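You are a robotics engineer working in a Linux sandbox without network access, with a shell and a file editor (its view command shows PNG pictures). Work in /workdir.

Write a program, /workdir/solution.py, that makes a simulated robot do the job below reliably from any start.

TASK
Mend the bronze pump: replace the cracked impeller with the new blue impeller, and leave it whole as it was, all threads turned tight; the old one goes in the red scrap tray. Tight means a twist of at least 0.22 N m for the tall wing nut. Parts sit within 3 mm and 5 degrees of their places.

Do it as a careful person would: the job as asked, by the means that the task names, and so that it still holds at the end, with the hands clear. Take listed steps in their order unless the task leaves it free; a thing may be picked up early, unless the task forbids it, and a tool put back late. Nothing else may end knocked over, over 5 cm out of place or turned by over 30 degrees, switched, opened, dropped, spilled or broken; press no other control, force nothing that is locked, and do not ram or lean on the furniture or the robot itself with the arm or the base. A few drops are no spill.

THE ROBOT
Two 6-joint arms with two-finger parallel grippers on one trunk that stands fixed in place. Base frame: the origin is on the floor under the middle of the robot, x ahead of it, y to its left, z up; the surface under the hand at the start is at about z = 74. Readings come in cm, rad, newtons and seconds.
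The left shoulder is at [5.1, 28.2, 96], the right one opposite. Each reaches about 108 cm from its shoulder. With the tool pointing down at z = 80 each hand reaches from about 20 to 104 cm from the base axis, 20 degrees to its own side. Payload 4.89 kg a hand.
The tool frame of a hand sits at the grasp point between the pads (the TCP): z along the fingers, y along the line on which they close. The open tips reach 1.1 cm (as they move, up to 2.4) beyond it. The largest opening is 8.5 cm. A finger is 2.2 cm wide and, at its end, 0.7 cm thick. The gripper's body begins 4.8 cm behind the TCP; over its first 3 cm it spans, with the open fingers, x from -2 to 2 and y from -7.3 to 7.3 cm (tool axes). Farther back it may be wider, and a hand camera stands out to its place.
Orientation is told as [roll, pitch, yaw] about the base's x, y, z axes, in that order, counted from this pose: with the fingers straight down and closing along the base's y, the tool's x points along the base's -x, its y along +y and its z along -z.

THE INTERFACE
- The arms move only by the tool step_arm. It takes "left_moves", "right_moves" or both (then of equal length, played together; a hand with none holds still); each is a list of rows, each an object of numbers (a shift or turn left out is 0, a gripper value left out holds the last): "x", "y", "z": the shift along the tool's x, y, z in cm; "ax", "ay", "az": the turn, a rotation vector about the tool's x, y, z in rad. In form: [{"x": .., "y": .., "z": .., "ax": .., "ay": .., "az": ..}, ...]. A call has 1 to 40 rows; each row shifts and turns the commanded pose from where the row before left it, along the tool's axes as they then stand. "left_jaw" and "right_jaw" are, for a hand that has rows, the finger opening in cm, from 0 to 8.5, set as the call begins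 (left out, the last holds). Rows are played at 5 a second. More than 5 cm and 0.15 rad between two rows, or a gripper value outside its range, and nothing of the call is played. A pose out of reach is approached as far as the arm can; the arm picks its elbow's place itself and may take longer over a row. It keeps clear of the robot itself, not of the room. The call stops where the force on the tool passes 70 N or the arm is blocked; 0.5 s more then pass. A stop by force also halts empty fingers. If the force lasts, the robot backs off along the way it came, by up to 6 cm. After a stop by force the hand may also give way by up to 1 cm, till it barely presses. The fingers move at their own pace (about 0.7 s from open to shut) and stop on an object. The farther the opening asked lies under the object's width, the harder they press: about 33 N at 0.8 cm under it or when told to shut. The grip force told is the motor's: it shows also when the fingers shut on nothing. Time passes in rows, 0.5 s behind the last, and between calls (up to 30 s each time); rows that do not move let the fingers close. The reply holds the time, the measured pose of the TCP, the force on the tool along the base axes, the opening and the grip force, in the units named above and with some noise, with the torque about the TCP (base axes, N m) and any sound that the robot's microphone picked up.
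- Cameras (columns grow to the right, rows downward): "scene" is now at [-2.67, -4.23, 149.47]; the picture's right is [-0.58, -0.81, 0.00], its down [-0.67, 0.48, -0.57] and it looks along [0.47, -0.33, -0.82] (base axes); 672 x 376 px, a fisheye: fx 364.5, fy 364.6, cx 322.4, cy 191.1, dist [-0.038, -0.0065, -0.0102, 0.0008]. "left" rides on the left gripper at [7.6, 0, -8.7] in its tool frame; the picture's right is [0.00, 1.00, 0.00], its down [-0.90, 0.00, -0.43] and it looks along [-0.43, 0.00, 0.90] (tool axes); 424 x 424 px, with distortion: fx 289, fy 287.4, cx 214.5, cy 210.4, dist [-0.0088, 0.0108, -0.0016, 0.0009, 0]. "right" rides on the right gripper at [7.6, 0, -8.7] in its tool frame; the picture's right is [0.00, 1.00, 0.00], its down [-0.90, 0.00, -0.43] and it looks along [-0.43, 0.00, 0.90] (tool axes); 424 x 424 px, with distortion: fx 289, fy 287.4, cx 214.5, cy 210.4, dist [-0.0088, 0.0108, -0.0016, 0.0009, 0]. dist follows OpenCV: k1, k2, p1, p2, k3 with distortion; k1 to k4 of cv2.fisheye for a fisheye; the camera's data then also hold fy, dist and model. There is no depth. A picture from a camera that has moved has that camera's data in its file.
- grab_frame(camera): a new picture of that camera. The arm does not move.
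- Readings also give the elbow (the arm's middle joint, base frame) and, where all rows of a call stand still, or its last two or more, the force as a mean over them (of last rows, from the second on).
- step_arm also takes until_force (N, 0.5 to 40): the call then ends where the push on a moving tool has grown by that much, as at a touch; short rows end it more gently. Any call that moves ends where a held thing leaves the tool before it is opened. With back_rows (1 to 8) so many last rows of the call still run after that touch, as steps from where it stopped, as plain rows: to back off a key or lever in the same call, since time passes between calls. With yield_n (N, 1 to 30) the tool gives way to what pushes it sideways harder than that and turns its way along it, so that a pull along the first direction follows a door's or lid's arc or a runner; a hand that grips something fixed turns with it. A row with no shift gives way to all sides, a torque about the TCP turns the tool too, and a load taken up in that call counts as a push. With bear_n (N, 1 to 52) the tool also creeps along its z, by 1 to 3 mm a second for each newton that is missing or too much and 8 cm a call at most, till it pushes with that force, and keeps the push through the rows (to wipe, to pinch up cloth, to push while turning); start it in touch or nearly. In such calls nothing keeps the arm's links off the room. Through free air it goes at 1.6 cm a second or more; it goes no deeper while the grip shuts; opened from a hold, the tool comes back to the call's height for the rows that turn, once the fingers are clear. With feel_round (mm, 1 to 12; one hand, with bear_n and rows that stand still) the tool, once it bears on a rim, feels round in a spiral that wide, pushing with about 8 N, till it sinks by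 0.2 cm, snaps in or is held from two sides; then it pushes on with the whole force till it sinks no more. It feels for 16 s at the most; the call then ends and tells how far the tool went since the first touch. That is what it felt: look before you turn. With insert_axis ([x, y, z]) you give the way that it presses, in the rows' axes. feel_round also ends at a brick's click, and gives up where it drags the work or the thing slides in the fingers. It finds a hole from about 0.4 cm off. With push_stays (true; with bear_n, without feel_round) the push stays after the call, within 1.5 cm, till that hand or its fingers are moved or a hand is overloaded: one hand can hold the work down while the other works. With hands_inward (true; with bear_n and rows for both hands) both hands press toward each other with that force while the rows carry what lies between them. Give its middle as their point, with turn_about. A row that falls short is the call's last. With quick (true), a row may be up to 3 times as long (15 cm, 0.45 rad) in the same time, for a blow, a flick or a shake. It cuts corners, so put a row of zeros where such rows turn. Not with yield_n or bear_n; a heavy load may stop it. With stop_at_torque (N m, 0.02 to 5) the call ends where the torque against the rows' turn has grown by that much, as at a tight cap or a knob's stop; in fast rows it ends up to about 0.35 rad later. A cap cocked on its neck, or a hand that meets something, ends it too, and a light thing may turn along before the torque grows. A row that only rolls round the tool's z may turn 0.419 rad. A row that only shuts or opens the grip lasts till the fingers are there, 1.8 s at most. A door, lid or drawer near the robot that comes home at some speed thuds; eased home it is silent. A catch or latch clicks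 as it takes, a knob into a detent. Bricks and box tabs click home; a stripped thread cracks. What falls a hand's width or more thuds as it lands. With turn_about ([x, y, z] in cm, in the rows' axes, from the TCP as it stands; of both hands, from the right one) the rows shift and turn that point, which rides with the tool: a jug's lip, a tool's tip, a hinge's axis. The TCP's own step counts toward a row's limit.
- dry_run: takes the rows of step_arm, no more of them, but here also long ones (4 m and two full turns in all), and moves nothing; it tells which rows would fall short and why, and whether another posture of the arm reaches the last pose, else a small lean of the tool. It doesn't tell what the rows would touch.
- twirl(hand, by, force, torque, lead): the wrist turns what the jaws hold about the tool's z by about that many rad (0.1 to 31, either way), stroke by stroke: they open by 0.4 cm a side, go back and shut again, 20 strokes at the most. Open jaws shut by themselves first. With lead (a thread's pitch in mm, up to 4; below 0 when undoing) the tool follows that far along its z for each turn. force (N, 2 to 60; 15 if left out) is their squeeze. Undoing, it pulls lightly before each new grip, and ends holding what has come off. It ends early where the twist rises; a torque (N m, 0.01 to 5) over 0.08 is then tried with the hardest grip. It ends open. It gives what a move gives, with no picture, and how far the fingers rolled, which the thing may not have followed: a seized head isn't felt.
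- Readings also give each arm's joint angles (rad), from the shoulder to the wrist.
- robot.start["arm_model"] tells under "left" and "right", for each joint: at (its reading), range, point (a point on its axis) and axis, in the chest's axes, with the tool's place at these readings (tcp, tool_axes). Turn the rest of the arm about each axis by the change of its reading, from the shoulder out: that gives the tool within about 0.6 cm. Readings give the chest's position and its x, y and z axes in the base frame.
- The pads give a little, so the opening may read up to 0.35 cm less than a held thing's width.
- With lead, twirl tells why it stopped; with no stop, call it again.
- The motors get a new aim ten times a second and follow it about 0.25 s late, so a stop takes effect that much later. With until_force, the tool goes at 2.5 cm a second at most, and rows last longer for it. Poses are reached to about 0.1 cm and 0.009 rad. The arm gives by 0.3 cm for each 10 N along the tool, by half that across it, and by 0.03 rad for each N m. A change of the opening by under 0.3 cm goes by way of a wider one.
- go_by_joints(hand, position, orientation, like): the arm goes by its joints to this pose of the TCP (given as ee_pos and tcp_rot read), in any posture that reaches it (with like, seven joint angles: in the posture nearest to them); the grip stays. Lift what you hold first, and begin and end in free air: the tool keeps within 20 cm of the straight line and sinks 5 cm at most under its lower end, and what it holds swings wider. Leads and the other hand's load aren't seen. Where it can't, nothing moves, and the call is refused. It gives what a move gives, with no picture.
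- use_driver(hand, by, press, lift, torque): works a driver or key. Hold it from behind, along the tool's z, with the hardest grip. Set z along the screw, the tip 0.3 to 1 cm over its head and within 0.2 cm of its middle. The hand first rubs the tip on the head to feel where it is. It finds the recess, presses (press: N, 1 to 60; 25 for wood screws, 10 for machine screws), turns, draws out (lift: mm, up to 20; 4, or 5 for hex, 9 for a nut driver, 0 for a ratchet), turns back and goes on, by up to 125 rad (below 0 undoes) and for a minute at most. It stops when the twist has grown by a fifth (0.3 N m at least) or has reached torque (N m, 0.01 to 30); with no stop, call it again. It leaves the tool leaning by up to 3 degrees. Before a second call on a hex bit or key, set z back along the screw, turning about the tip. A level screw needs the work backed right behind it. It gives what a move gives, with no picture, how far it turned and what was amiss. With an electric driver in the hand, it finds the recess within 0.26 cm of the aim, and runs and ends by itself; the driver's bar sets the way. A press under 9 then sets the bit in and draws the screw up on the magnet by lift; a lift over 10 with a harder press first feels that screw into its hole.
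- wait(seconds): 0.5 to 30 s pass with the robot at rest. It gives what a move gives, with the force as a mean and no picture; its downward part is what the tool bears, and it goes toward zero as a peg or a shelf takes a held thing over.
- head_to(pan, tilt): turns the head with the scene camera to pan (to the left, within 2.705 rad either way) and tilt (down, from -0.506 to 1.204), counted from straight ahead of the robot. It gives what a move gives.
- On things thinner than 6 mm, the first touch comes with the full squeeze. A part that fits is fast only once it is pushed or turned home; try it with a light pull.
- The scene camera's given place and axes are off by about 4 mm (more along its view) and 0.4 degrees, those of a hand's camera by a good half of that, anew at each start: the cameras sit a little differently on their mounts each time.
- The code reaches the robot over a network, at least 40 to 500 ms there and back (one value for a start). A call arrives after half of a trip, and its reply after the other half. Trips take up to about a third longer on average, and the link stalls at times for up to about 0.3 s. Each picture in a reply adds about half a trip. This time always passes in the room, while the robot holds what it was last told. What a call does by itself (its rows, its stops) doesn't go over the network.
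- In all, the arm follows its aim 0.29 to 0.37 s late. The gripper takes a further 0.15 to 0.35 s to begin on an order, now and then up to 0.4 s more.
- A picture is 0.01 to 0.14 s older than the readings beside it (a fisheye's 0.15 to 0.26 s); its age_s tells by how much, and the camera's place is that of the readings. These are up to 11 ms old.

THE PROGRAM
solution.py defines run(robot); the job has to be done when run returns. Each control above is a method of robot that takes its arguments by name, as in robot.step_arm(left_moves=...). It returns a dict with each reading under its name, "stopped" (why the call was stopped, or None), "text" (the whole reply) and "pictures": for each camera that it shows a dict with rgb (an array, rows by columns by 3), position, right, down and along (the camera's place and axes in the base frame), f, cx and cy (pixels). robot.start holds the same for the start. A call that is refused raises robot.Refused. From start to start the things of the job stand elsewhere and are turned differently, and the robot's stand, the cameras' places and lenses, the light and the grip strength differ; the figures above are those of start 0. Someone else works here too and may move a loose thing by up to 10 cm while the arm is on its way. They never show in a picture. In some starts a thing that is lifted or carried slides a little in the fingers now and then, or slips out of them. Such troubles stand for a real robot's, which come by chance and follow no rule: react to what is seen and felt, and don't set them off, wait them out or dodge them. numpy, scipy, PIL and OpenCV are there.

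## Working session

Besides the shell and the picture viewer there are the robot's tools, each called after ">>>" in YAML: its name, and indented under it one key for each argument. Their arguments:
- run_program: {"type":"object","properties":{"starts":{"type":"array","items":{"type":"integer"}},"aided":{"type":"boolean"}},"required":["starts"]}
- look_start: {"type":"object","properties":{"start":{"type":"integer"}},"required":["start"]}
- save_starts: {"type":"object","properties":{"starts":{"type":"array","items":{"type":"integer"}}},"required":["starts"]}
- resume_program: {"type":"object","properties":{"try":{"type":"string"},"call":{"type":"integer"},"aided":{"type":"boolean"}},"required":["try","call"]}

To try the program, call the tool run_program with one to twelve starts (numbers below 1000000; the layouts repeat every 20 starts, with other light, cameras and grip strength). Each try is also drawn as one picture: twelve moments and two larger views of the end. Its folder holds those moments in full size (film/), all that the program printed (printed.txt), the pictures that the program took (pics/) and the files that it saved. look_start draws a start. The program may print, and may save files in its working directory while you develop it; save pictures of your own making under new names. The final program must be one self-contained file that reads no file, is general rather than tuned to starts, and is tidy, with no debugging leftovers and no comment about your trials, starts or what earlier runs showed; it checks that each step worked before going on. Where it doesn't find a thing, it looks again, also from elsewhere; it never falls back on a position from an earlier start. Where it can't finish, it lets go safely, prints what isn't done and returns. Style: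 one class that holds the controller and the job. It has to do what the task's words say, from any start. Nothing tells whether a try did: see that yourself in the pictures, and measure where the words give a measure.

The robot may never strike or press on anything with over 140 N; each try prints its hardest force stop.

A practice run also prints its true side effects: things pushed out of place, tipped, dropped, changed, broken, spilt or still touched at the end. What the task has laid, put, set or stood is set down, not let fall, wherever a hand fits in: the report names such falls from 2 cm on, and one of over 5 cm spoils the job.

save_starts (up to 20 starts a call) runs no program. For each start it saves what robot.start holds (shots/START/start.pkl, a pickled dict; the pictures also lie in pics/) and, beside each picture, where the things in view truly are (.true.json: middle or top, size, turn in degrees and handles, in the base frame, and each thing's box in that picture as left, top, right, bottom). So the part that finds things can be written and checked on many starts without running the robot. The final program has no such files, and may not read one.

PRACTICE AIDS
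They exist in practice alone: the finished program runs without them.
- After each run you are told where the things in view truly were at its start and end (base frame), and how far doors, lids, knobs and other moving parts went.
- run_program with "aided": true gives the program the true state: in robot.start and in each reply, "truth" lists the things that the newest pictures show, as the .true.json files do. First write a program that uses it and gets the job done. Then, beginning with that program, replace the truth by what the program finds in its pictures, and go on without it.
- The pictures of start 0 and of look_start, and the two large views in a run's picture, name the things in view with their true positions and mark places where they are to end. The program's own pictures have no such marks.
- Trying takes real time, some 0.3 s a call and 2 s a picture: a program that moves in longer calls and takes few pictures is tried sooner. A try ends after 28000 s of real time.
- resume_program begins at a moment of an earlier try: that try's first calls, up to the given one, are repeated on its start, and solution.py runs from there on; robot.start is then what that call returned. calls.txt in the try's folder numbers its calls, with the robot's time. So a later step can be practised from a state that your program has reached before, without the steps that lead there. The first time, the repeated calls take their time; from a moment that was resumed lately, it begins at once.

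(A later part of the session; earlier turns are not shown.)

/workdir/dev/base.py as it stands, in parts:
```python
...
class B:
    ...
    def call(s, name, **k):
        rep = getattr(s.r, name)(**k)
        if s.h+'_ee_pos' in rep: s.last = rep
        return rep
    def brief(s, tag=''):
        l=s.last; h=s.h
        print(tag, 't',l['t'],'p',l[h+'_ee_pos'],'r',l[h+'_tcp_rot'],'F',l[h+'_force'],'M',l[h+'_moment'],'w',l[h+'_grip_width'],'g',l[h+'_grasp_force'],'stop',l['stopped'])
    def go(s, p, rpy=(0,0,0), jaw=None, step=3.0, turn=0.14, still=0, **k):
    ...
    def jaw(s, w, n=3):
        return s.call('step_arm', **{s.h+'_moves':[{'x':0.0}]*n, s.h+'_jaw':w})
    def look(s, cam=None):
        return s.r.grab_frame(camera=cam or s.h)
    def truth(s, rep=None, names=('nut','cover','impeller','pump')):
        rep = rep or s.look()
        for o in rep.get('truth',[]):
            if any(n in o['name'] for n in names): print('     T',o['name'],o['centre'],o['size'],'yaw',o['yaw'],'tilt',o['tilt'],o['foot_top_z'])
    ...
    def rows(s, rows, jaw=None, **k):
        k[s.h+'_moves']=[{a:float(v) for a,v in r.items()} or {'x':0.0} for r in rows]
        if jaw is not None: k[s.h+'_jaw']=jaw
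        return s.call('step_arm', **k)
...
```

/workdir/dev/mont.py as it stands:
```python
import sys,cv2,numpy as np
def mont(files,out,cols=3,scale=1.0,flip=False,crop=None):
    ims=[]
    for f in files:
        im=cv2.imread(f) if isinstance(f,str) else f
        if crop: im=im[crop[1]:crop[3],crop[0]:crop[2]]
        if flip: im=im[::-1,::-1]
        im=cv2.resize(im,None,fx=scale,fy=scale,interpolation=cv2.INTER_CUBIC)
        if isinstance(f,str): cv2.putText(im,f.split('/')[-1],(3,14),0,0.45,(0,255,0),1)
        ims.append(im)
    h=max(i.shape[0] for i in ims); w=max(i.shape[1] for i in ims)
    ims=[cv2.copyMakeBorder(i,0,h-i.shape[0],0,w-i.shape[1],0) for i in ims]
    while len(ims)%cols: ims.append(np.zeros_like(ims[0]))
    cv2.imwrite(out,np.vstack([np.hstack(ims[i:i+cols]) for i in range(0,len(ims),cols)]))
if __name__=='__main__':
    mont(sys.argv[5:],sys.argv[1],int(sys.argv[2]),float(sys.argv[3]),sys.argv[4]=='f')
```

```bash
cd /workdir; cut -c1-330 runs/007_start0/printed.txt; tail -1 runs/007_start0/calls.txt; F=($(ls runs/007_start0/pics/*left.png)); echo ${F[@]};  python3 dev/mont.py pics/m1.png 4 1.0 n ${F[@]: -15}
```

```text
 t 454.1 p [61.72, -0.62, 89.29] r [0.0, 0.003, 0.002] F [0.8, 0.6, 0.2] M [0.0, -0.03, -0.02] w 3.55 g 31.8 stop None
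     T tall wing nut [61.7, -0.6, 86.4] [3.6, 1.6, 2.9] yaw -88.0 tilt 0 [85.0, 87.8]
 t 459.5 p [51.94, 19.91, 78.44] r [-0.005, -0.003, 0.0] F [0.2, 1.0, -1.2] M [0.01, -0.01, 0.01] w 3.55 g 31.8 stop None
stopped in row 5 (left hand): the force on the tool changed by as much as was asked; the commanded pose now lies on the row's line, as far along as the tool got
     T tall wing nut [58.1, 20.0, 75.4] [3.6, 1.6, 2.9] yaw -89.0 tilt 0 [74.0, 76.9]
     T tall wing nut [52.0, 20.0, 75.4] [3.6, 1.6, 2.9] yaw -88.0 tilt 0 [74.0, 76.9]
 t 475.1 p [61.73, 4.0, 83.68] r [-0.002, 0.001, 0.0] F [-0.2, -0.3, 0.1] M [0.03, 0.0, -0.03] w 4.2 g 0.0 stop None
grip t 478.5 p [61.71, 4.0, 83.69] r [0.005, -0.004, 0.0] F [0.3, 0.3, 0.5] M [0.14, 0.08, 0.05] w 3.27 g 32.7 stop None
lift t 481.7 p [61.69, 3.98, 84.47] r [0.005, -0.004, 0.0] F [0.5, -0.2, -2.6] M [0.03, 0.0, 0.01] w 3.27 g 32.9 stop None
lift t 484.9 p [61.69, 3.98, 86.54] r [0.005, -0.004, 0.0] F [-0.9, 0.2, -3.1] M [0.04, -0.01, 0.0] w 3.27 g 32.6 stop None
     T blue impeller [57.2, -11.4, 75.8] [5.4, 4.9, 3.6] yaw 144.0 tilt 0 [74.0, 77.6]
     T brass cover [61.7, 4.0, 84.3] [11.2, 7.2, 1.8] yaw -90.0 tilt 0 [83.4, 85.2]
     T tall wing nut [52.0, 20.0, 75.4] [3.6, 1.6, 2.9] yaw -88.0 tilt 0 [74.0, 76.9]
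     T cracked impeller [61.7, 4.0, 80.0] [5.4, 4.9, 3.6] yaw -90.0 tilt 0 [78.2, 81.8]
     T bronze pump body [61.7, 4.0, 78.0] [15.0, 12.0, 8.1] yaw -90.0 tilt 0 [74.0, 82.1]
down t 495.0 p [47.06, 5.89, 77.09] r [0.005, -0.004, 0.0] F [-0.6, -0.2, -3.4] M [-0.06, 0.01, 0.01] w 3.27 g 32.8 stop stopped in row 11 (left hand): the force on the tool changed by as much as was asked; the commanded pose now lies on the row's line, as far along as the tool got
     T blue impeller [57.2, -11.4, 75.8] [5.4, 4.9, 3.6] yaw 144.0 tilt 0 [74.0, 77.6]
     T brass cover [47.1, 5.9, 74.9] [11.2, 7.2, 1.8] yaw -90.0 tilt 0 [74.0, 75.8]
     T tall wing nut [52.0, 20.0, 75.4] [3.6, 1.6, 2.9] yaw -88.0 tilt 0 [74.0, 76.9]
     T bronze pump body [61.7, 4.0, 78.0] [15.0, 12.0, 8.1] yaw -90.0 tilt 0 [74.0, 82.1]
     T blue impeller [57.2, -11.4, 75.8] [5.4, 4.9, 3.6] yaw 144.0 tilt 0 [74.0, 77.6]
     T brass cover [47.1, 5.9, 74.9] [11.2, 7.2, 1.8] yaw -90.0 tilt 0 [74.0, 75.8]
     T tall wing nut [58.1, 20.0, 75.4] [3.6, 1.6, 2.9] yaw -89.0 tilt 0 [74.0, 76.9]
     T tall wing nut [52.0, 20.0, 75.4] [3.6, 1.6, 2.9] yaw -88.0 tilt 0 [74.0, 76.9]
     T cracked impeller [61.7, 4.0, 80.0] [5.4, 4.9, 3.6] yaw -90.0 tilt 0 [78.2, 81.8]
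     T bronze pump body [61.7, 4.0, 78.0] [15.0, 12.0, 8.1] yaw -90.0 tilt 0 [74.0, 82.1]
145 515.5 s grab_frame
runs/007_start0/pics/130_left.png runs/007_start0/pics/134_left.png runs/007_start0/pics/138_left.png runs/007_start0/pics/141_left.png runs/007_start0/pics/144_left.png runs/007_start0/pics/148_left.png runs/007_start0/pics/150_left.png runs/007_start0/pics/152_left.png runs/007_start0/pics/154_left.png runs/007_start0/pics/158_left.png runs/007_start0/pics/163_left.png runs/007_start0/pics/166_left.png runs/007_start0/pics/168_left.png runs/007_start0/pics/170_left.png runs/007_start0/pics/172_left.png runs/007_start0/pics/174_left.png
```

View /workdir/pics/m1.png

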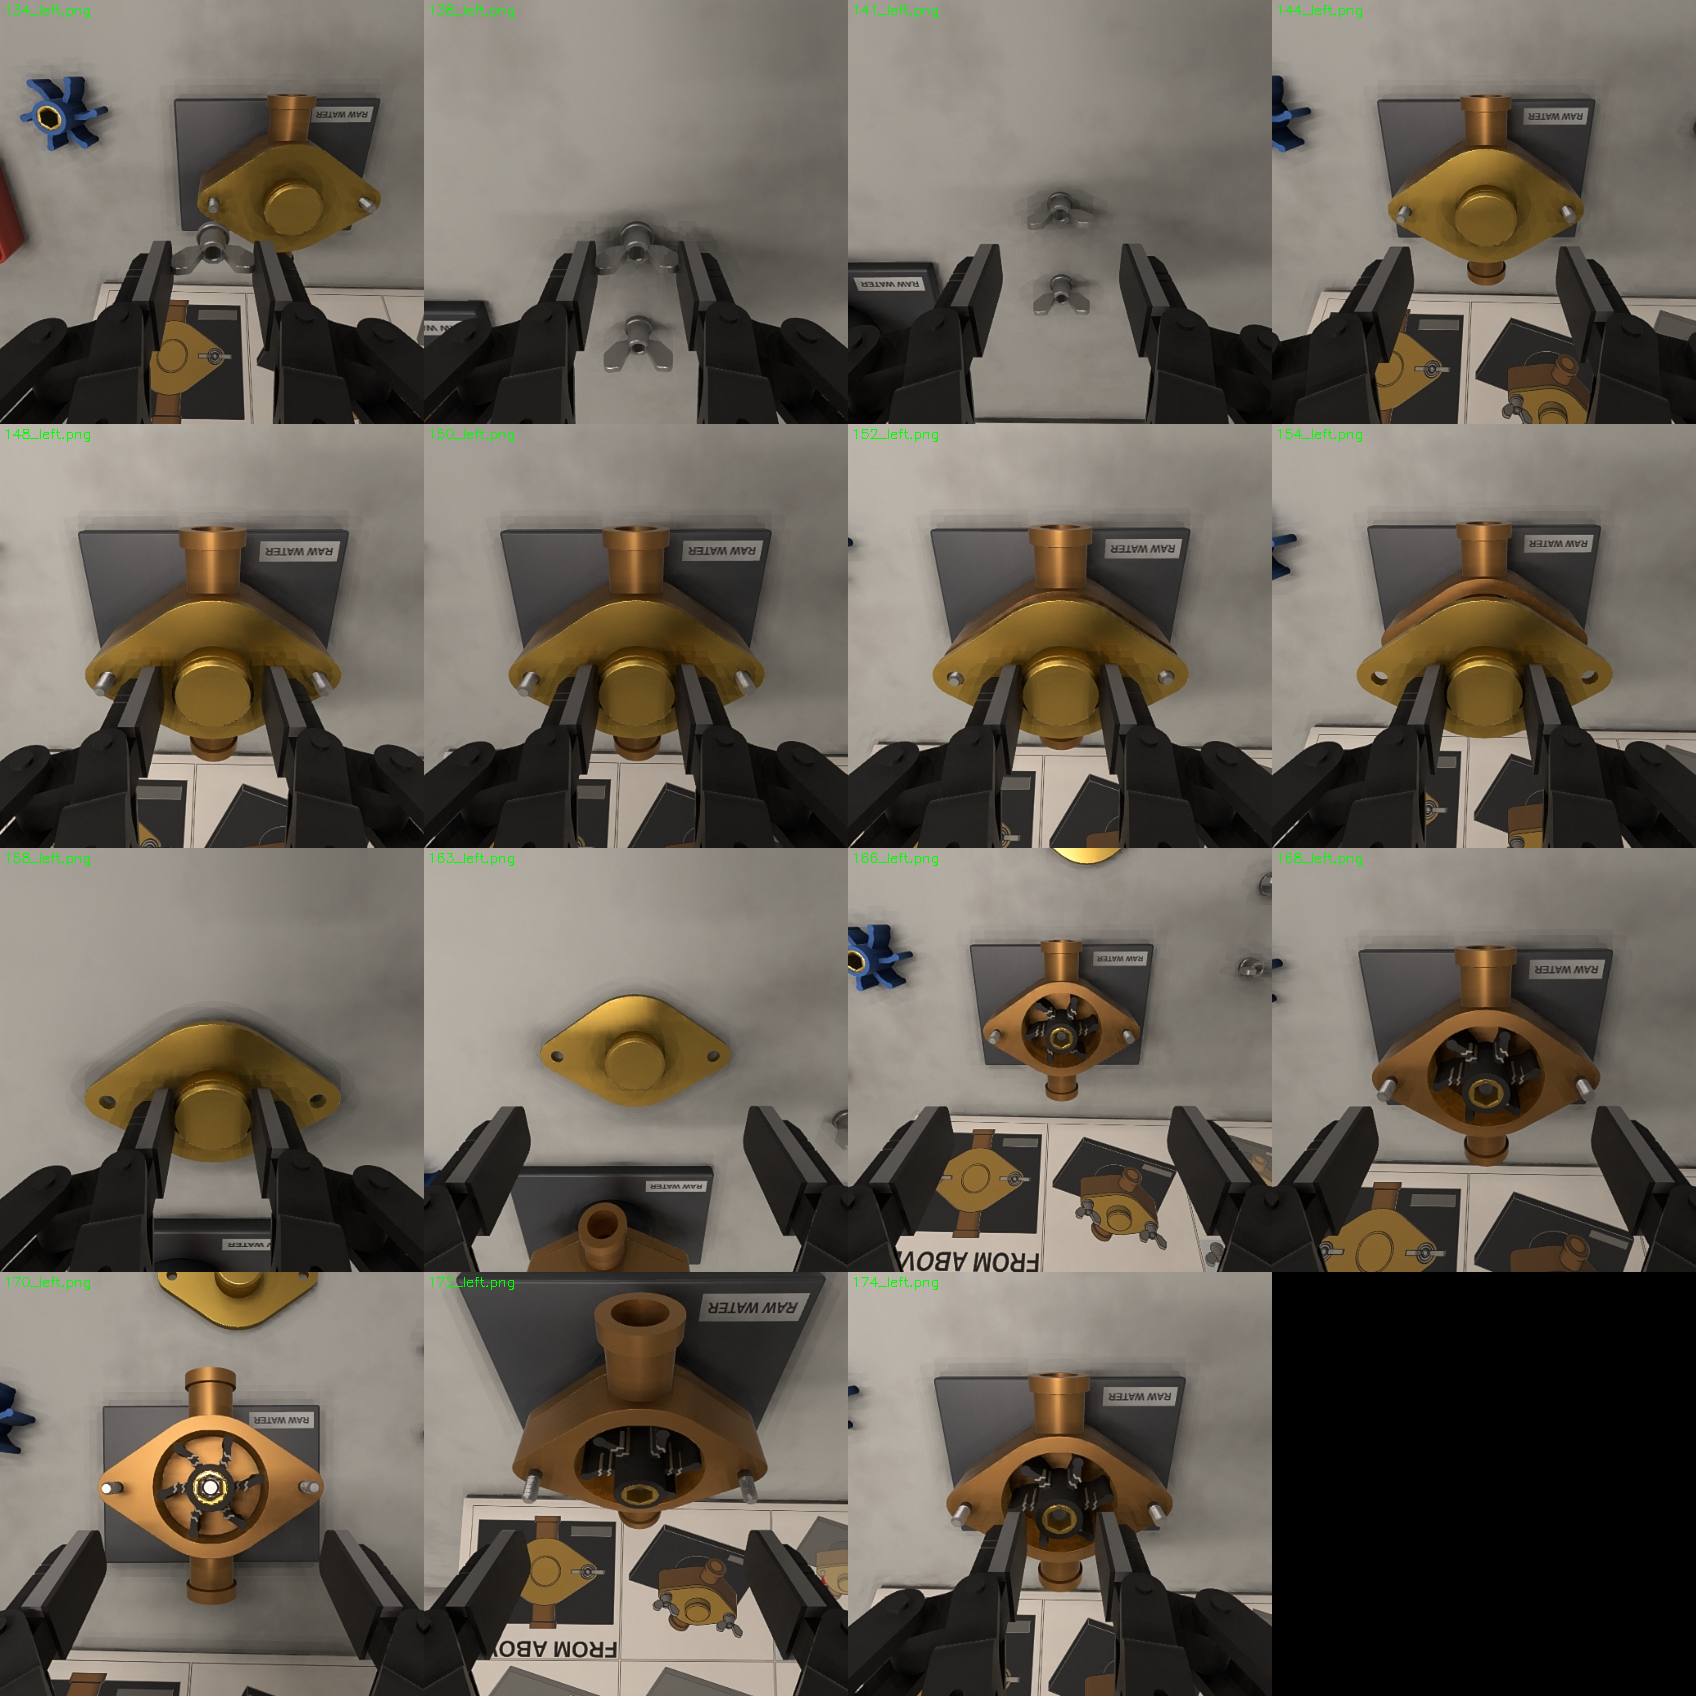

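```bash
cd /workdir; cat > dev/e6.py <<'EOF'
def run(robot):
    b = B(robot)
    b.call('wait',seconds=0.5)
    def fine(p,rpy=(0,0,0),**k):
        b.go(p,rpy,**k); b.go(p,rpy); b.brief('fine')
    fine([61.7,4,83.1],jaw=3.0); b.look()
    b.jaw(0.5,5); b.brief('grip'); b.look()
    for i in range(3):
        b.rows([{'z':-0.2}]*4+[{}]*3); b.brief('lift')
    b.go([61.7,4,89]); b.truth(names=['imp'])
    b.go([62.7,-23.5,89]); b.go([62.7,-23.5,80]); b.look()
    b.go([62.7,-23.5,78.5],step=0.1,until_force=3); b.brief('down')
    b.jaw(3.2); b.go([62.7,-23.5,88]); b.truth(names=['imp'])
    b.go([61.7,4,88],jaw=8.5); b.look()
    b.go([61.7,4,84]); b.look()
    b.go([64.5,4,84.5],(0,0.43,0)); b.look()
    b.go([61.7,4,85],(0,-0.4,0)); b.look()
    b.go([61.7,4,88]); b.go([57.2,-11.4,88],jaw=3.4); 
    y=np.radians(-6)
    fine([57.2,-11.4,78.9],(0,0,y)); b.look()
    b.jaw(0.5,5); b.brief('grip'); b.look()
    b.go([57.2,-11.4,88],(0,0,y)); b.truth(names=['imp'])
    b.go([61.7,4,88]); fine([61.7,4,86.5]); b.truth(names=['imp'])
    b.go([61.7,4,82.6],step=0.15,until_force=5); b.brief('ins'); b.truth(names=['imp'])
    b.rows([{}]*5,bear_n=15); b.brief('bear'); b.truth(names=['imp'])
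    b.jaw(3.2); b.go([61.7,4,88]); b.truth(names=['imp'])
EOF
cat dev/base.py dev/e6.py > solution.py
```

```text
(no output)
```

>>> resume_program:
  try: "007_start0"
  call: 145
  aided: true

```text
start 0: the program ran to its end; ended at 593 s after 46 calls; force stops 0; side effects: none; picture: runs/008_start0/film.png
truly, at the start (base frame, cm): blue impeller middle [57.2, -11.4, 75.8], turned 144.0 degrees; brass cover middle [61.7, 4.0, 81.5], turned -90.0 degrees; tall wing nut middle [61.7, 8.6, 82.5], turned -90.0 degrees; tall wing nut middle [61.7, -0.6, 82.5], turned -90.0 degrees; red scrap tray top [62.7, -23.5, 74.4], turned -90.0 degrees; blue towel middle [62.7, -42.8, 75.5], its own corners [[64.5, -36.0, 74.2], [67.7, -43.8, 74.1], [61.1, -51.6, 74.1], [50.4, -45.2, 74.1]], 27% lying open; leaflet middle [83.6, 9.0, 87.3], turned -92.0 degrees; bronze pump body middle [61.7, 4.0, 78.0], turned -90.0 degrees; red scrap tray middle [62.7, -23.5, 75.6], turned -90.0 degrees; red wiper middle [69.0, -65.8, 75.5], its own corners [[63.2, -56.5, 74.1], [63.8, -65.7, 74.1], [75.8, -70.0, 74.1], [70.8, -59.1, 74.3]], 27% lying open
truly, at the end (base frame, cm): blue impeller middle [49.7, -7.2, 75.8], turned 140.0 degrees; brass cover middle [47.1, 5.9, 74.9], turned -90.0 degrees; tall wing nut middle [58.1, 20.0, 75.4], turned -89.0 degrees; tall wing nut middle [52.0, 20.0, 75.4], turned -88.0 degrees; cracked impeller middle [62.7, -23.5, 76.2], turned -90.0 degrees; red scrap tray top [62.7, -23.5, 74.4], turned -90.0 degrees; bronze pump body middle [61.7, 4.0, 78.0], turned -90.0 degrees; leaflet middle [83.6, 9.0, 87.3], turned -92.0 degrees; red scrap tray middle [62.7, -23.5, 75.6], turned -90.0 degrees; blue towel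 middle [62.7, -42.8, 75.5], its own corners [[64.5, -36.0, 74.2], [67.7, -43.8, 74.1], [61.1, -51.6, 74.1], [50.4, -45.2, 74.1]], 27% lying open; red wiper middle [69.0, -65.8, 75.5], its own corners [[63.2, -56.5, 74.1], [63.8, -65.7, 74.1], [75.8, -70.0, 74.1], [70.8, -59.1, 74.3]], 27% lying open
02] F [-0.1, -1.1, 0.0] M [0.03, 0.02, 0.01] w 2.98 g 0.0 stop None
grip t 523.3 p [61.7, 3.98, 83.12] r [0.002, 0.002, 0.002] F [-0.7, -0.5, 0.0] M [0.0, 0.0, -0.01] w 2.21 g 32.7 stop None
lift t 526.5 p [61.69, 3.94, 83.89] r [0.002, 0.002, 0.002] F [0.4, -0.5, -0.8] M [0.04, -0.03, 0.01] w 2.21 g 32.7 stop None
lift t 529.1 p [61.72, 3.97, 84.68] r [0.002, 0.002, 0.002] F [-0.1, -1.2, -0.6] M [-0.01, -0.01, 0.01] w 2.21 g 33.2 stop None
lift t 531.6 p [61.69, 3.96, 85.46] r [0.002, 0.002, 0.002] F [0.4, 0.3, -0.4] M [0.02, 0.0, 0.0] w 2.21 g 32.9 stop None
     T blue impeller [57.2, -11.4, 75.8] [5.4, 4.9, 3.6] yaw 144.0 tilt 0 [74.0, 77.6]
     T cracked impeller [61.7, 4.0, 85.9] [5.4, 4.9, 3.6] yaw -90.0 tilt 1 [84.1, 87.8]
down t 542.7 p [62.73, -23.49, 79.32] r [0.004, -0.002, 0.002] F [1.2, 0.3, 1.9] M [-0.06, 0.02, 0.02] w 2.21 g 32.6 stop stopped in row 12 (left hand): the force on the tool changed by as much as was asked; the commanded pose now lies on the row's line, as far along as the tool got
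     T blue impeller [57.2, -11.4, 75.8] [5.4, 4.9, 3.6] yaw 144.0 tilt 0 [74.0, 77.6]
     T cracked impeller [62.7, -23.5, 76.2] [5.4, 4.9, 3.6] yaw -90.0 tilt 0 [74.4, 78.0]
fine t 566.1 p [57.14, -11.43, 78.99] r [-0.002, -0.005, -0.105] F [0.4, -0.1, 0.9] M [0.02, -0.01, -0.02] w 3.38 g 0.1 stop None
grip t 569.3 p [57.14, -11.42, 78.99] r [-0.001, -0.003, -0.101] F [0.4, 0.1, 0.7] M [-0.01, -0.02, -0.04] w 0.53 g 0.0 stop None
     T blue impeller [49.7, -7.2, 75.8] [5.4, 4.9, 3.6] yaw 140.0 tilt 0 [74.0, 77.6]
     T cracked impeller [62.7, -23.5, 76.2] [5.4, 4.9, 3.6] yaw -90.0 tilt 0 [74.4, 78.0]
fine t 577.8 p [61.67, 4.01, 86.54] r [0.0, 0.002, 0.0] F [0.3, 0.2, -0.5] M [0.0, 0.0, 0.0] w 0.53 g 0.0 stop None
     T blue impeller [49.7, -7.2, 75.8] [5.4, 4.9, 3.6] yaw 140.0 tilt 0 [74.0, 77.6]
ins t 584.0 p [61.63, 4.01, 83.64] r [0.0, 0.002, 0.0] F [-0.9, -0.4, 0.4] M [-0.02, 0.0, -0.01] w 0.53 g 0.4 stop stopped in row 23 (left hand): the force on the tool changed by as much as was asked; the commanded pose now lies on the row's line, as far along as the tool got
     T blue impeller [49.7, -7.2, 75.8] [5.4, 4.9, 3.6] yaw 140.0 tilt 0 [74.0, 77.6]
bear t 586.8 p [61.71, 3.99, 83.58] r [-0.002, -0.002, 0.0] F [-2.8, 2.0, 15.3] M [0.04, 0.08, 0.02] w 0.65 g 3.2 stop None
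     T blue impeller [49.7, -7.2, 75.8] [5.4, 4.9, 3.6] yaw 140.0 tilt 0 [74.0, 77.6]
     T blue impeller [49.7, -7.2, 75.8] [5.4, 4.9, 3.6] yaw 140.0 tilt 0 [74.0, 77.6]
```

```bash
cd /workdir; head -12 runs/008_start0/printed.txt | cut -c1-170; tail -1 runs/008_start0/calls.txt; F=($(ls runs/008_start0/pics/*left.png)); echo ${#F[@]};  python3 dev/mont.py pics/m1.png 4 1.0 n ${F[@]: -16}
```

```text
fine t 519.8 p [61.69, 3.97, 83.1] r [0.002, 0.002, 0.002] F [-0.1, -1.1, 0.0] M [0.03, 0.02, 0.01] w 2.98 g 0.0 stop None
grip t 523.3 p [61.7, 3.98, 83.12] r [0.002, 0.002, 0.002] F [-0.7, -0.5, 0.0] M [0.0, 0.0, -0.01] w 2.21 g 32.7 stop None
lift t 526.5 p [61.69, 3.94, 83.89] r [0.002, 0.002, 0.002] F [0.4, -0.5, -0.8] M [0.04, -0.03, 0.01] w 2.21 g 32.7 stop None
lift t 529.1 p [61.72, 3.97, 84.68] r [0.002, 0.002, 0.002] F [-0.1, -1.2, -0.6] M [-0.01, -0.01, 0.01] w 2.21 g 33.2 stop None
lift t 531.6 p [61.69, 3.96, 85.46] r [0.002, 0.002, 0.002] F [0.4, 0.3, -0.4] M [0.02, 0.0, 0.0] w 2.21 g 32.9 stop None
     T blue impeller [57.2, -11.4, 75.8] [5.4, 4.9, 3.6] yaw 144.0 tilt 0 [74.0, 77.6]
     T cracked impeller [61.7, 4.0, 85.9] [5.4, 4.9, 3.6] yaw -90.0 tilt 1 [84.1, 87.8]
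down t 542.7 p [62.73, -23.49, 79.32] r [0.004, -0.002, 0.002] F [1.2, 0.3, 1.9] M [-0.06, 0.02, 0.02] w 2.21 g 32.6 stop stopped in row 12 (left hand): the force on the 
     T blue impeller [57.2, -11.4, 75.8] [5.4, 4.9, 3.6] yaw 144.0 tilt 0 [74.0, 77.6]
     T cracked impeller [62.7, -23.5, 76.2] [5.4, 4.9, 3.6] yaw -90.0 tilt 0 [74.4, 78.0]
fine t 566.1 p [57.14, -11.43, 78.99] r [-0.002, -0.005, -0.105] F [0.4, -0.1, 0.9] M [0.02, -0.01, -0.02] w 3.38 g 0.1 stop None
grip t 569.3 p [57.14, -11.42, 78.99] r [-0.001, -0.003, -0.101] F [0.4, 0.1, 0.7] M [-0.01, -0.02, -0.04] w 0.53 g 0.0 stop None
191 592.6 s grab_frame
17
```

View /workdir/pics/m1.png

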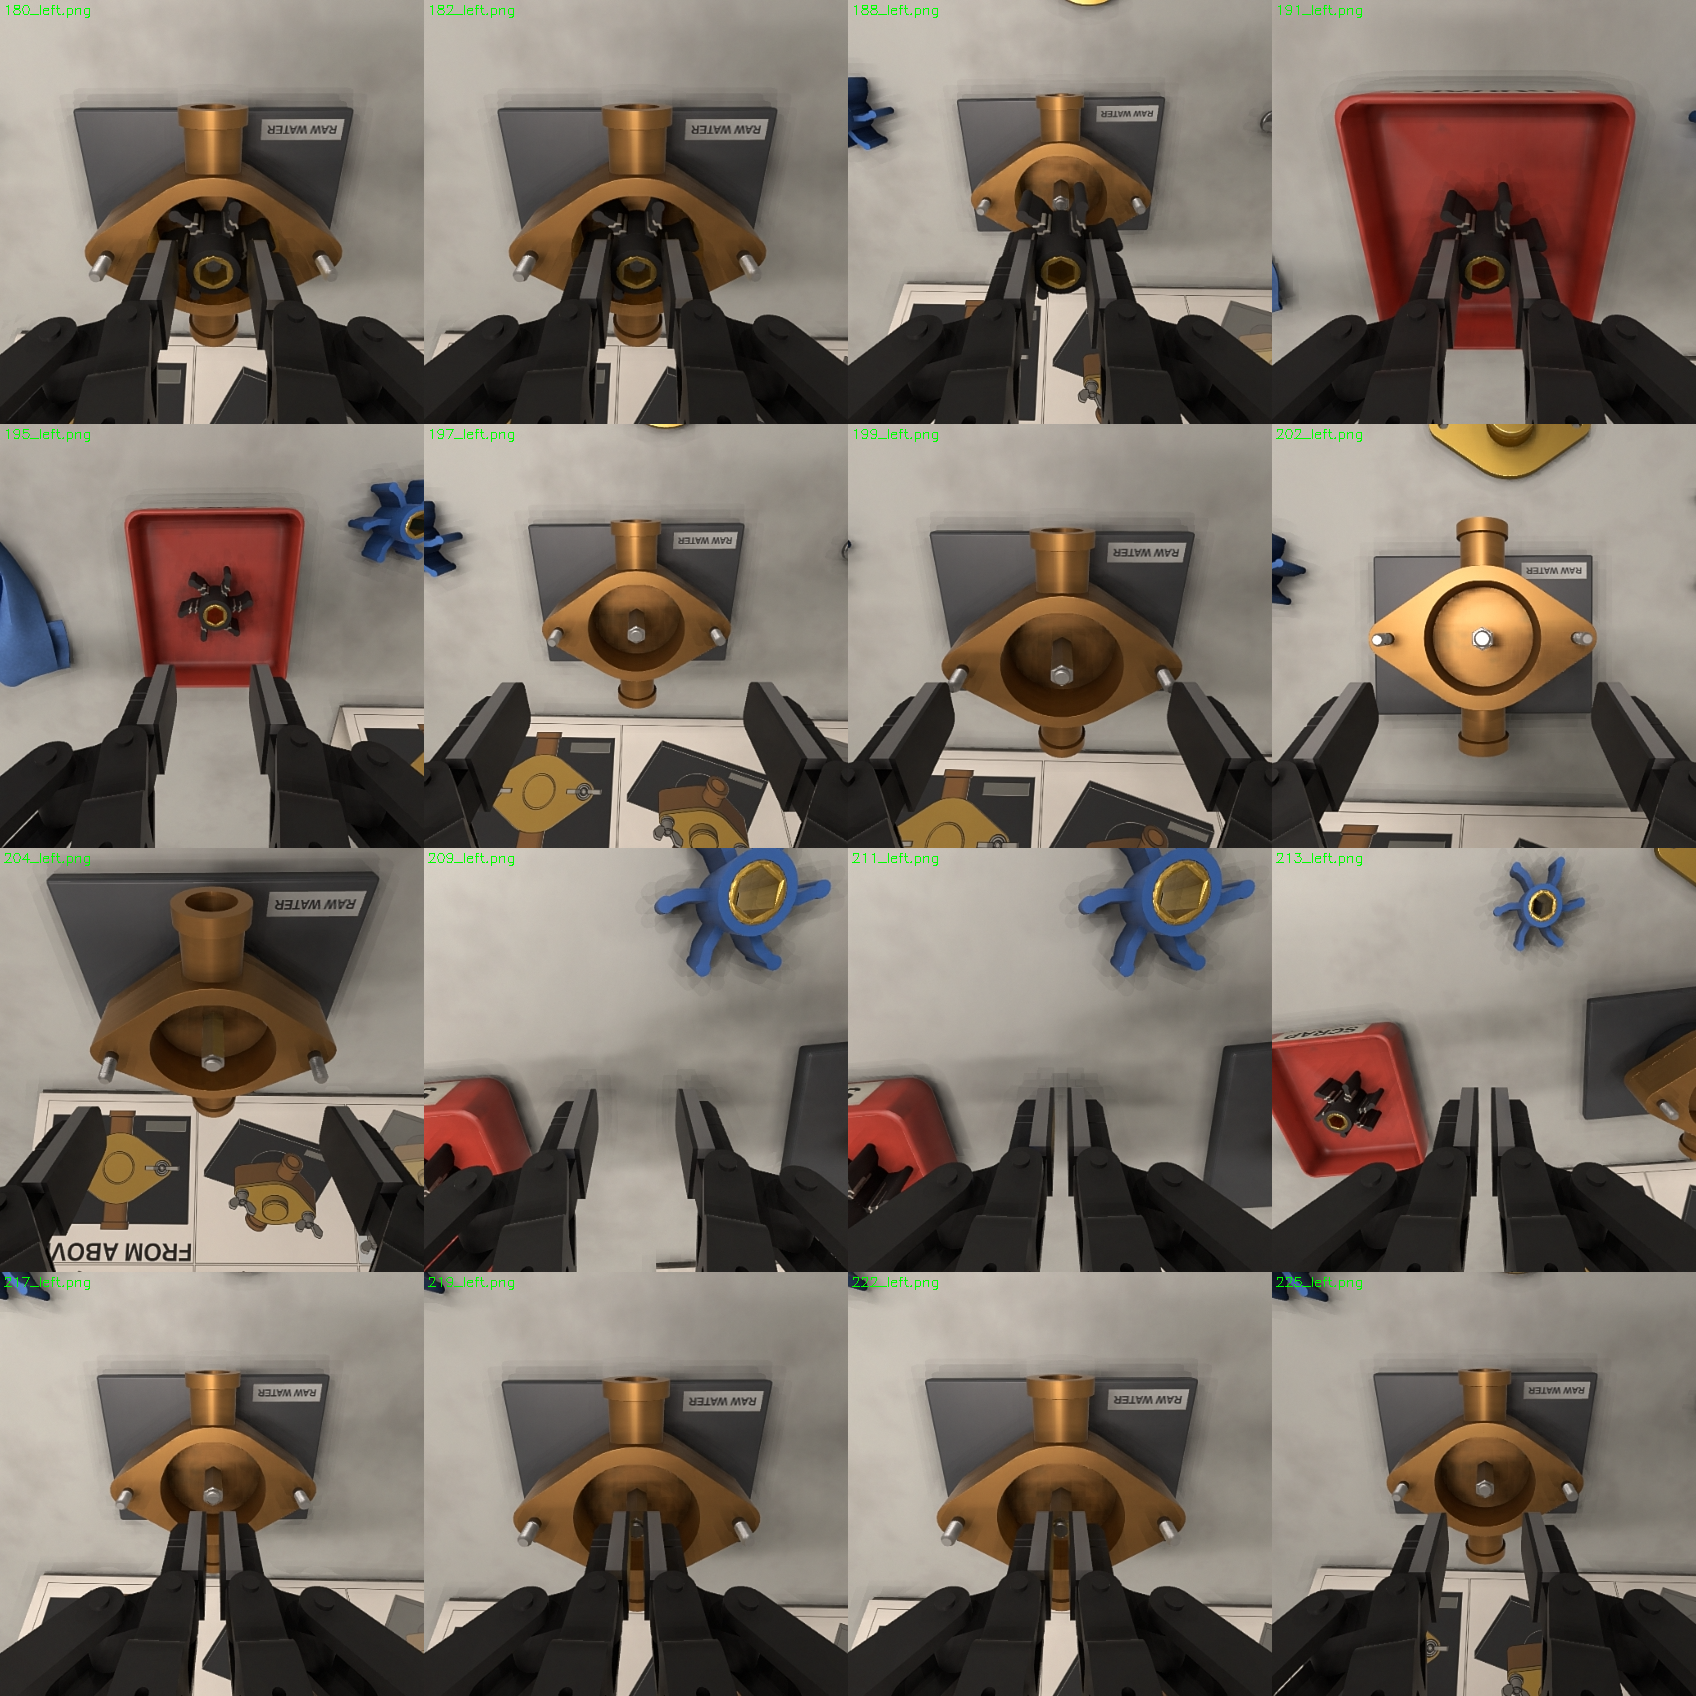

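```bash
cd /workdir; cat > dev/e7.py <<'EOF'
def run(robot):
    b = B(robot)
    b.call('wait',seconds=0.5)
    def fine(p,rpy=(0,0,0),**k):
        b.go(p,rpy,**k); b.go(p,rpy); b.brief('fine')
    b.go([49.7,-7.2,88],jaw=3.4); 
    y=np.radians(-10)
    b.go([49.7,-7.2,82],(0,0,y)); b.look()
    fine([49.7,-7.2,78.9],(0,0,y)); b.look()
    b.jaw(0.5,5); b.brief('grip'); b.look()
    b.go([49.7,-7.2,88],(0,0,y)); b.truth(names=['blue imp'])
    b.go([61.7,4,88]); fine([61.7,4,86.6]); b.truth(names=['blue imp'])
    b.go([61.7,4,82.6],step=0.15,until_force=5); b.brief('ins'); b.truth(names=['blue imp'])
    b.rows([{}]*5,bear_n=15); b.brief('bear'); b.truth(names=['blue imp'])
    b.jaw(3.2); b.go([61.7,4,88]); b.truth(names=['blue imp'])
    b.go([47.08,5.9,88],jaw=4.5); fine([47.08,5.9,77.1]); b.look()
    b.jaw(1.8,5); b.brief('grip'); b.truth(names=['cover'])
    b.go([47.08,5.9,88]); b.go([61.7,4,88]); fine([61.7,4,85.6]); b.truth(names=['cover'])
    b.go([61.7,4,83.2],step=0.15,until_force=5); b.brief('ins'); b.truth(names=['cover'])
    b.jaw(4.5); b.go([61.7,4,90]); b.truth(names=['cover'])
    b.go([58.08,20.03,90],jaw=5); fine([58.08,20.03,77.9]); b.look()
    b.jaw(2.7,5); b.brief('grip'); b.truth(names=['nut'])
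    b.go([58.08,20.03,90]); b.go([61.7,8.6,90],(0,0,1.57)); fine([61.7,8.6,86.5],(0,0,1.57));  b.truth(names=['nut'])
    b.go([61.7,8.6,85.3],(0,0,1.57),step=0.1,until_force=3); b.brief('on stud'); b.truth(names=['nut'])
    b.rows([{}]*3+[{'az':np.pi/8}]*8,bear_n=4); b.brief('turn'); b.truth(names=['nut'])
    b.rows([{'z':-0.1}]*3+[{}]*3); b.brief('pull')
EOF
cat dev/base.py dev/e7.py > solution.py
```

```text
(no output)
```

>>> resume_program:
  try: "008_start0"
  call: 191
  aided: true

```text
start 0: the program ran to its end; ended at 681 s after 54 calls; force stops 0; side effects: ip nut0 is still touched; picture: runs/009_start0/film.png
truly, at the start (base frame, cm): blue impeller middle [57.2, -11.4, 75.8], turned 144.0 degrees; brass cover middle [61.7, 4.0, 81.5], turned -90.0 degrees; tall wing nut middle [61.7, 8.6, 82.5], turned -90.0 degrees; tall wing nut middle [61.7, -0.6, 82.5], turned -90.0 degrees; red scrap tray top [62.7, -23.5, 74.4], turned -90.0 degrees; blue towel middle [62.7, -42.8, 75.5], its own corners [[64.5, -36.0, 74.2], [67.7, -43.8, 74.1], [61.1, -51.6, 74.1], [50.4, -45.2, 74.1]], 27% lying open; leaflet middle [83.6, 9.0, 87.3], turned -92.0 degrees; bronze pump body middle [61.7, 4.0, 78.0], turned -90.0 degrees; red scrap tray middle [62.7, -23.5, 75.6], turned -90.0 degrees; red wiper middle [69.0, -65.8, 75.5], its own corners [[63.2, -56.5, 74.1], [63.8, -65.7, 74.1], [75.8, -70.0, 74.1], [70.8, -59.1, 74.3]], 27% lying open
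truly, at the end (base frame, cm): brass cover middle [61.7, 4.0, 81.5], turned -90.0 degrees; tall wing nut middle [61.7, 8.6, 83.1], turned -179.0 degrees; tall wing nut middle [52.0, 20.0, 75.4], turned -88.0 degrees; cracked impeller middle [62.7, -23.5, 76.2], turned -90.0 degrees; red scrap tray top [62.7, -23.5, 74.4], turned -90.0 degrees; bronze pump body middle [61.7, 4.0, 78.0], turned -90.0 degrees; leaflet middle [83.6, 9.0, 87.3], turned -92.0 degrees; blue towel middle [62.7, -42.8, 75.5], its own corners [[64.5, -36.0, 74.2], [67.7, -43.8, 74.1], [61.1, -51.6, 74.1], [50.4, -45.2, 74.1]], 27% lying open; red scrap tray middle [62.7, -23.5, 75.6], turned -90.0 degrees; red wiper middle [69.0, -65.8, 75.5], its own corners [[63.2, -56.5, 74.1], [63.8, -65.7, 74.1], [75.8, -70.0, 74.1], [70.8, -59.1, 74.3]], 27% lying open
 M [0.01, -0.04, -0.05] w 4.5 g 0.1 stop None
grip t 633.5 p [47.09, 5.85, 77.04] r [-0.002, 0.001, -0.004] F [-0.6, 0.7, -0.1] M [-0.14, 0.05, -0.04] w 3.27 g 32.9 stop None
     T brass cover [47.1, 5.8, 74.9] [11.2, 7.2, 1.8] yaw -90.0 tilt 0 [74.0, 75.8]
fine t 641.2 p [61.67, 3.99, 85.56] r [0.0, -0.003, 0.003] F [-0.1, 0.7, -1.5] M [0.0, 0.0, 0.01] w 3.27 g 32.9 stop None
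     T brass cover [61.6, 4.0, 83.4] [11.2, 7.2, 1.8] yaw -90.0 tilt 0 [82.5, 84.3]
ins t 646.0 p [61.71, 4.02, 83.65] r [0.0, -0.004, -0.005] F [0.6, -1.0, -2.3] M [-0.06, 0.02, 0.02] w 3.27 g 33.2 stop stopped in row 16 (left hand): the force on the tool changed by as much as was asked; the commanded pose now lies on the row's line, as far along as the tool got
     T brass cover [61.7, 4.0, 81.5] [11.2, 7.2, 1.8] yaw -90.0 tilt 0 [80.6, 82.4]
     T brass cover [61.7, 4.0, 81.5] [11.2, 7.2, 1.8] yaw -90.0 tilt 0 [80.6, 82.4]
fine t 657.1 p [58.1, 20.02, 77.89] r [0.0, 0.002, 0.001] F [-1.1, -0.1, -0.7] M [0.01, 0.02, 0.01] w 5.05 g 0.0 stop None
grip t 660.4 p [58.1, 20.02, 77.9] r [0.0, 0.002, 0.001] F [0.3, -0.7, 0.0] M [0.02, -0.02, 0.03] w 3.53 g 32.6 stop None
     T tall wing nut [58.1, 20.0, 75.4] [3.6, 1.6, 2.9] yaw -89.0 tilt 0 [74.0, 76.9]
     T tall wing nut [52.0, 20.0, 75.4] [3.6, 1.6, 2.9] yaw -88.0 tilt 0 [74.0, 76.9]
fine t 669.7 p [61.74, 8.57, 86.54] r [0.005, 0.001, 1.571] F [1.1, 1.0, -0.9] M [0.0, -0.01, 0.0] w 3.53 g 32.5 stop None
     T tall wing nut [61.7, 8.6, 84.1] [3.6, 1.6, 2.9] yaw 1.0 tilt 0 [82.6, 85.5]
     T tall wing nut [52.0, 20.0, 75.4] [3.6, 1.6, 2.9] yaw -88.0 tilt 0 [74.0, 76.9]
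on stud t 673.2 p [61.81, 8.53, 85.85] r [0.003, 0.001, 1.571] F [0.3, 0.4, 0.1] M [0.01, -0.01, -0.01] w 3.53 g 32.3 stop stopped in row 9 (left hand): the force on the tool changed by as much as was asked; the commanded pose now lies on the row's line, as far along as the tool got
     T tall wing nut [61.8, 8.6, 83.4] [3.6, 1.6, 2.9] yaw 1.0 tilt 0 [82.0, 84.9]
     T tall wing nut [52.0, 20.0, 75.4] [3.6, 1.6, 2.9] yaw -88.0 tilt 0 [74.0, 76.9]
turn t 677.4 p [61.72, 8.62, 85.54] r [0.0, 0.003, -1.569] F [-4.1, 2.2, 3.9] M [0.02, -0.01, 0.03] w 3.53 g 32.5 stop None
     T tall wing nut [61.7, 8.6, 83.1] [3.6, 1.6, 2.9] yaw -179.0 tilt 0 [81.6, 84.5]
     T tall wing nut [52.0, 20.0, 75.4] [3.6, 1.6, 2.9] yaw -88.0 tilt 0 [74.0, 76.9]
pull t 680.4 p [61.72, 8.62, 85.54] r [0.0, 0.003, -1.571] F [-2.1, 1.1, -3.8] M [-0.01, -0.09, -0.02] w 3.53 g 32.1 stop None
```

```bash
cd /workdir; head -32 runs/009_start0/printed.txt | cut -c1-150; tail -1 runs/009_start0/calls.txt; F=($(ls runs/009_start0/pics/*left.png)); echo ${#F[@]};  python3 dev/mont.py pics/m1.png 5 0.8 n ${F[@]: -20}
```

```text
fine t 601.9 p [49.74, -7.13, 78.88] r [-0.002, 0.003, -0.174] F [1.0, -0.9, 0.2] M [-0.01, 0.01, -0.03] w 3.36 g 0.0 stop None
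grip t 605.1 p [49.72, -7.16, 78.9] r [-0.002, 0.003, -0.174] F [-0.1, -0.2, 0.4] M [0.05, 0.01, 0.0] w 2.2 g 32.5 stop None
     T blue impeller [49.6, -7.1, 84.8] [5.4, 4.9, 3.6] yaw 139.0 tilt 0 [83.0, 86.6]
fine t 613.4 p [61.75, 3.95, 86.58] r [-0.001, 0.002, -0.004] F [-0.4, 1.2, -0.6] M [0.01, 0.01, -0.02] w 2.2 g 32.9 stop None
     T blue impeller [61.7, 3.9, 83.5] [5.4, 4.9, 3.6] yaw 149.0 tilt 0 [81.7, 85.3]
ins t 616.7 p [61.74, 3.97, 85.93] r [0.0, 0.0, -0.004] F [0.5, 0.9, 1.0] M [-0.04, 0.0, 0.04] w 2.2 g 33.0 stop stopped in row 8 (left hand): the for
     T blue impeller [61.7, 4.0, 82.9] [5.4, 4.9, 3.6] yaw 149.0 tilt 0 [81.0, 84.7]
bear t 619.5 p [61.76, 3.97, 84.01] r [-0.001, 0.002, -0.004] F [0.0, 0.4, -1.2] M [-0.02, 0.01, -0.04] w 2.2 g 33.0 stop None
     T blue impeller [61.7, 4.0, 80.9] [5.4, 4.9, 3.6] yaw 149.0 tilt 0 [79.1, 82.8]
     T blue impeller [61.7, 4.0, 80.0] [5.4, 4.9, 3.6] yaw 149.0 tilt 0 [78.2, 81.8]
fine t 630.0 p [47.11, 5.84, 77.04] r [-0.002, 0.001, -0.004] F [0.1, 0.5, -0.3] M [0.01, -0.04, -0.05] w 4.5 g 0.1 stop None
grip t 633.5 p [47.09, 5.85, 77.04] r [-0.002, 0.001, -0.004] F [-0.6, 0.7, -0.1] M [-0.14, 0.05, -0.04] w 3.27 g 32.9 stop None
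     T brass cover [47.1, 5.8, 74.9] [11.2, 7.2, 1.8] yaw -90.0 tilt 0 [74.0, 75.8]
fine t 641.2 p [61.67, 3.99, 85.56] r [0.0, -0.003, 0.003] F [-0.1, 0.7, -1.5] M [0.0, 0.0, 0.01] w 3.27 g 32.9 stop None
     T brass cover [61.6, 4.0, 83.4] [11.2, 7.2, 1.8] yaw -90.0 tilt 0 [82.5, 84.3]
ins t 646.0 p [61.71, 4.02, 83.65] r [0.0, -0.004, -0.005] F [0.6, -1.0, -2.3] M [-0.06, 0.02, 0.02] w 3.27 g 33.2 stop stopped in row 16 (left hand):
     T brass cover [61.7, 4.0, 81.5] [11.2, 7.2, 1.8] yaw -90.0 tilt 0 [80.6, 82.4]
     T brass cover [61.7, 4.0, 81.5] [11.2, 7.2, 1.8] yaw -90.0 tilt 0 [80.6, 82.4]
fine t 657.1 p [58.1, 20.02, 77.89] r [0.0, 0.002, 0.001] F [-1.1, -0.1, -0.7] M [0.01, 0.02, 0.01] w 5.05 g 0.0 stop None
grip t 660.4 p [58.1, 20.02, 77.9] r [0.0, 0.002, 0.001] F [0.3, -0.7, 0.0] M [0.02, -0.02, 0.03] w 3.53 g 32.6 stop None
     T tall wing nut [58.1, 20.0, 75.4] [3.6, 1.6, 2.9] yaw -89.0 tilt 0 [74.0, 76.9]
     T tall wing nut [52.0, 20.0, 75.4] [3.6, 1.6, 2.9] yaw -88.0 tilt 0 [74.0, 76.9]
fine t 669.7 p [61.74, 8.57, 86.54] r [0.005, 0.001, 1.571] F [1.1, 1.0, -0.9] M [0.0, -0.01, 0.0] w 3.53 g 32.5 stop None
     T tall wing nut [61.7, 8.6, 84.1] [3.6, 1.6, 2.9] yaw 1.0 tilt 0 [82.6, 85.5]
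     T tall wing nut [52.0, 20.0, 75.4] [3.6, 1.6, 2.9] yaw -88.0 tilt 0 [74.0, 76.9]
on stud t 673.2 p [61.81, 8.53, 85.85] r [0.003, 0.001, 1.571] F [0.3, 0.4, 0.1] M [0.01, -0.01, -0.01] w 3.53 g 32.3 stop stopped in row 9 (left hand
     T tall wing nut [61.8, 8.6, 83.4] [3.6, 1.6, 2.9] yaw 1.0 tilt 0 [82.0, 84.9]
     T tall wing nut [52.0, 20.0, 75.4] [3.6, 1.6, 2.9] yaw -88.0 tilt 0 [74.0, 76.9]
turn t 677.4 p [61.72, 8.62, 85.54] r [0.0, 0.003, -1.569] F [-4.1, 2.2, 3.9] M [0.02, -0.01, 0.03] w 3.53 g 32.5 stop None
     T tall wing nut [61.7, 8.6, 83.1] [3.6, 1.6, 2.9] yaw -179.0 tilt 0 [81.6, 84.5]
     T tall wing nut [52.0, 20.0, 75.4] [3.6, 1.6, 2.9] yaw -88.0 tilt 0 [74.0, 76.9]
pull t 680.4 p [61.72, 8.62, 85.54] r [0.0, 0.003, -1.571] F [-2.1, 1.1, -3.8] M [-0.01, -0.09, -0.02] w 3.53 g 32.1 stop None
245 680.4 s step_arm
19Traceback (most recent call last):
  File "/workdir/dev/mont.py", line 16, in <module>
    mont(sys.argv[5:],sys.argv[1],int(sys.argv[2]),float(sys.argv[3]),sys.argv[4]=='f')
    ~~~~^^^^^^^^^^^^^^^^^^^^^^^^^^^^^^^^^^^^^^^^^^^^^^^^^^^^^^^^^^^^^^^^^^^^^^^^^^^^^^^
  File "/workdir/dev/mont.py", line 11, in mont
    h=max(i.shape[0] for i in ims); w=max(i.shape[1] for i in ims)
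ValueError: max() iterable argument is empty
```

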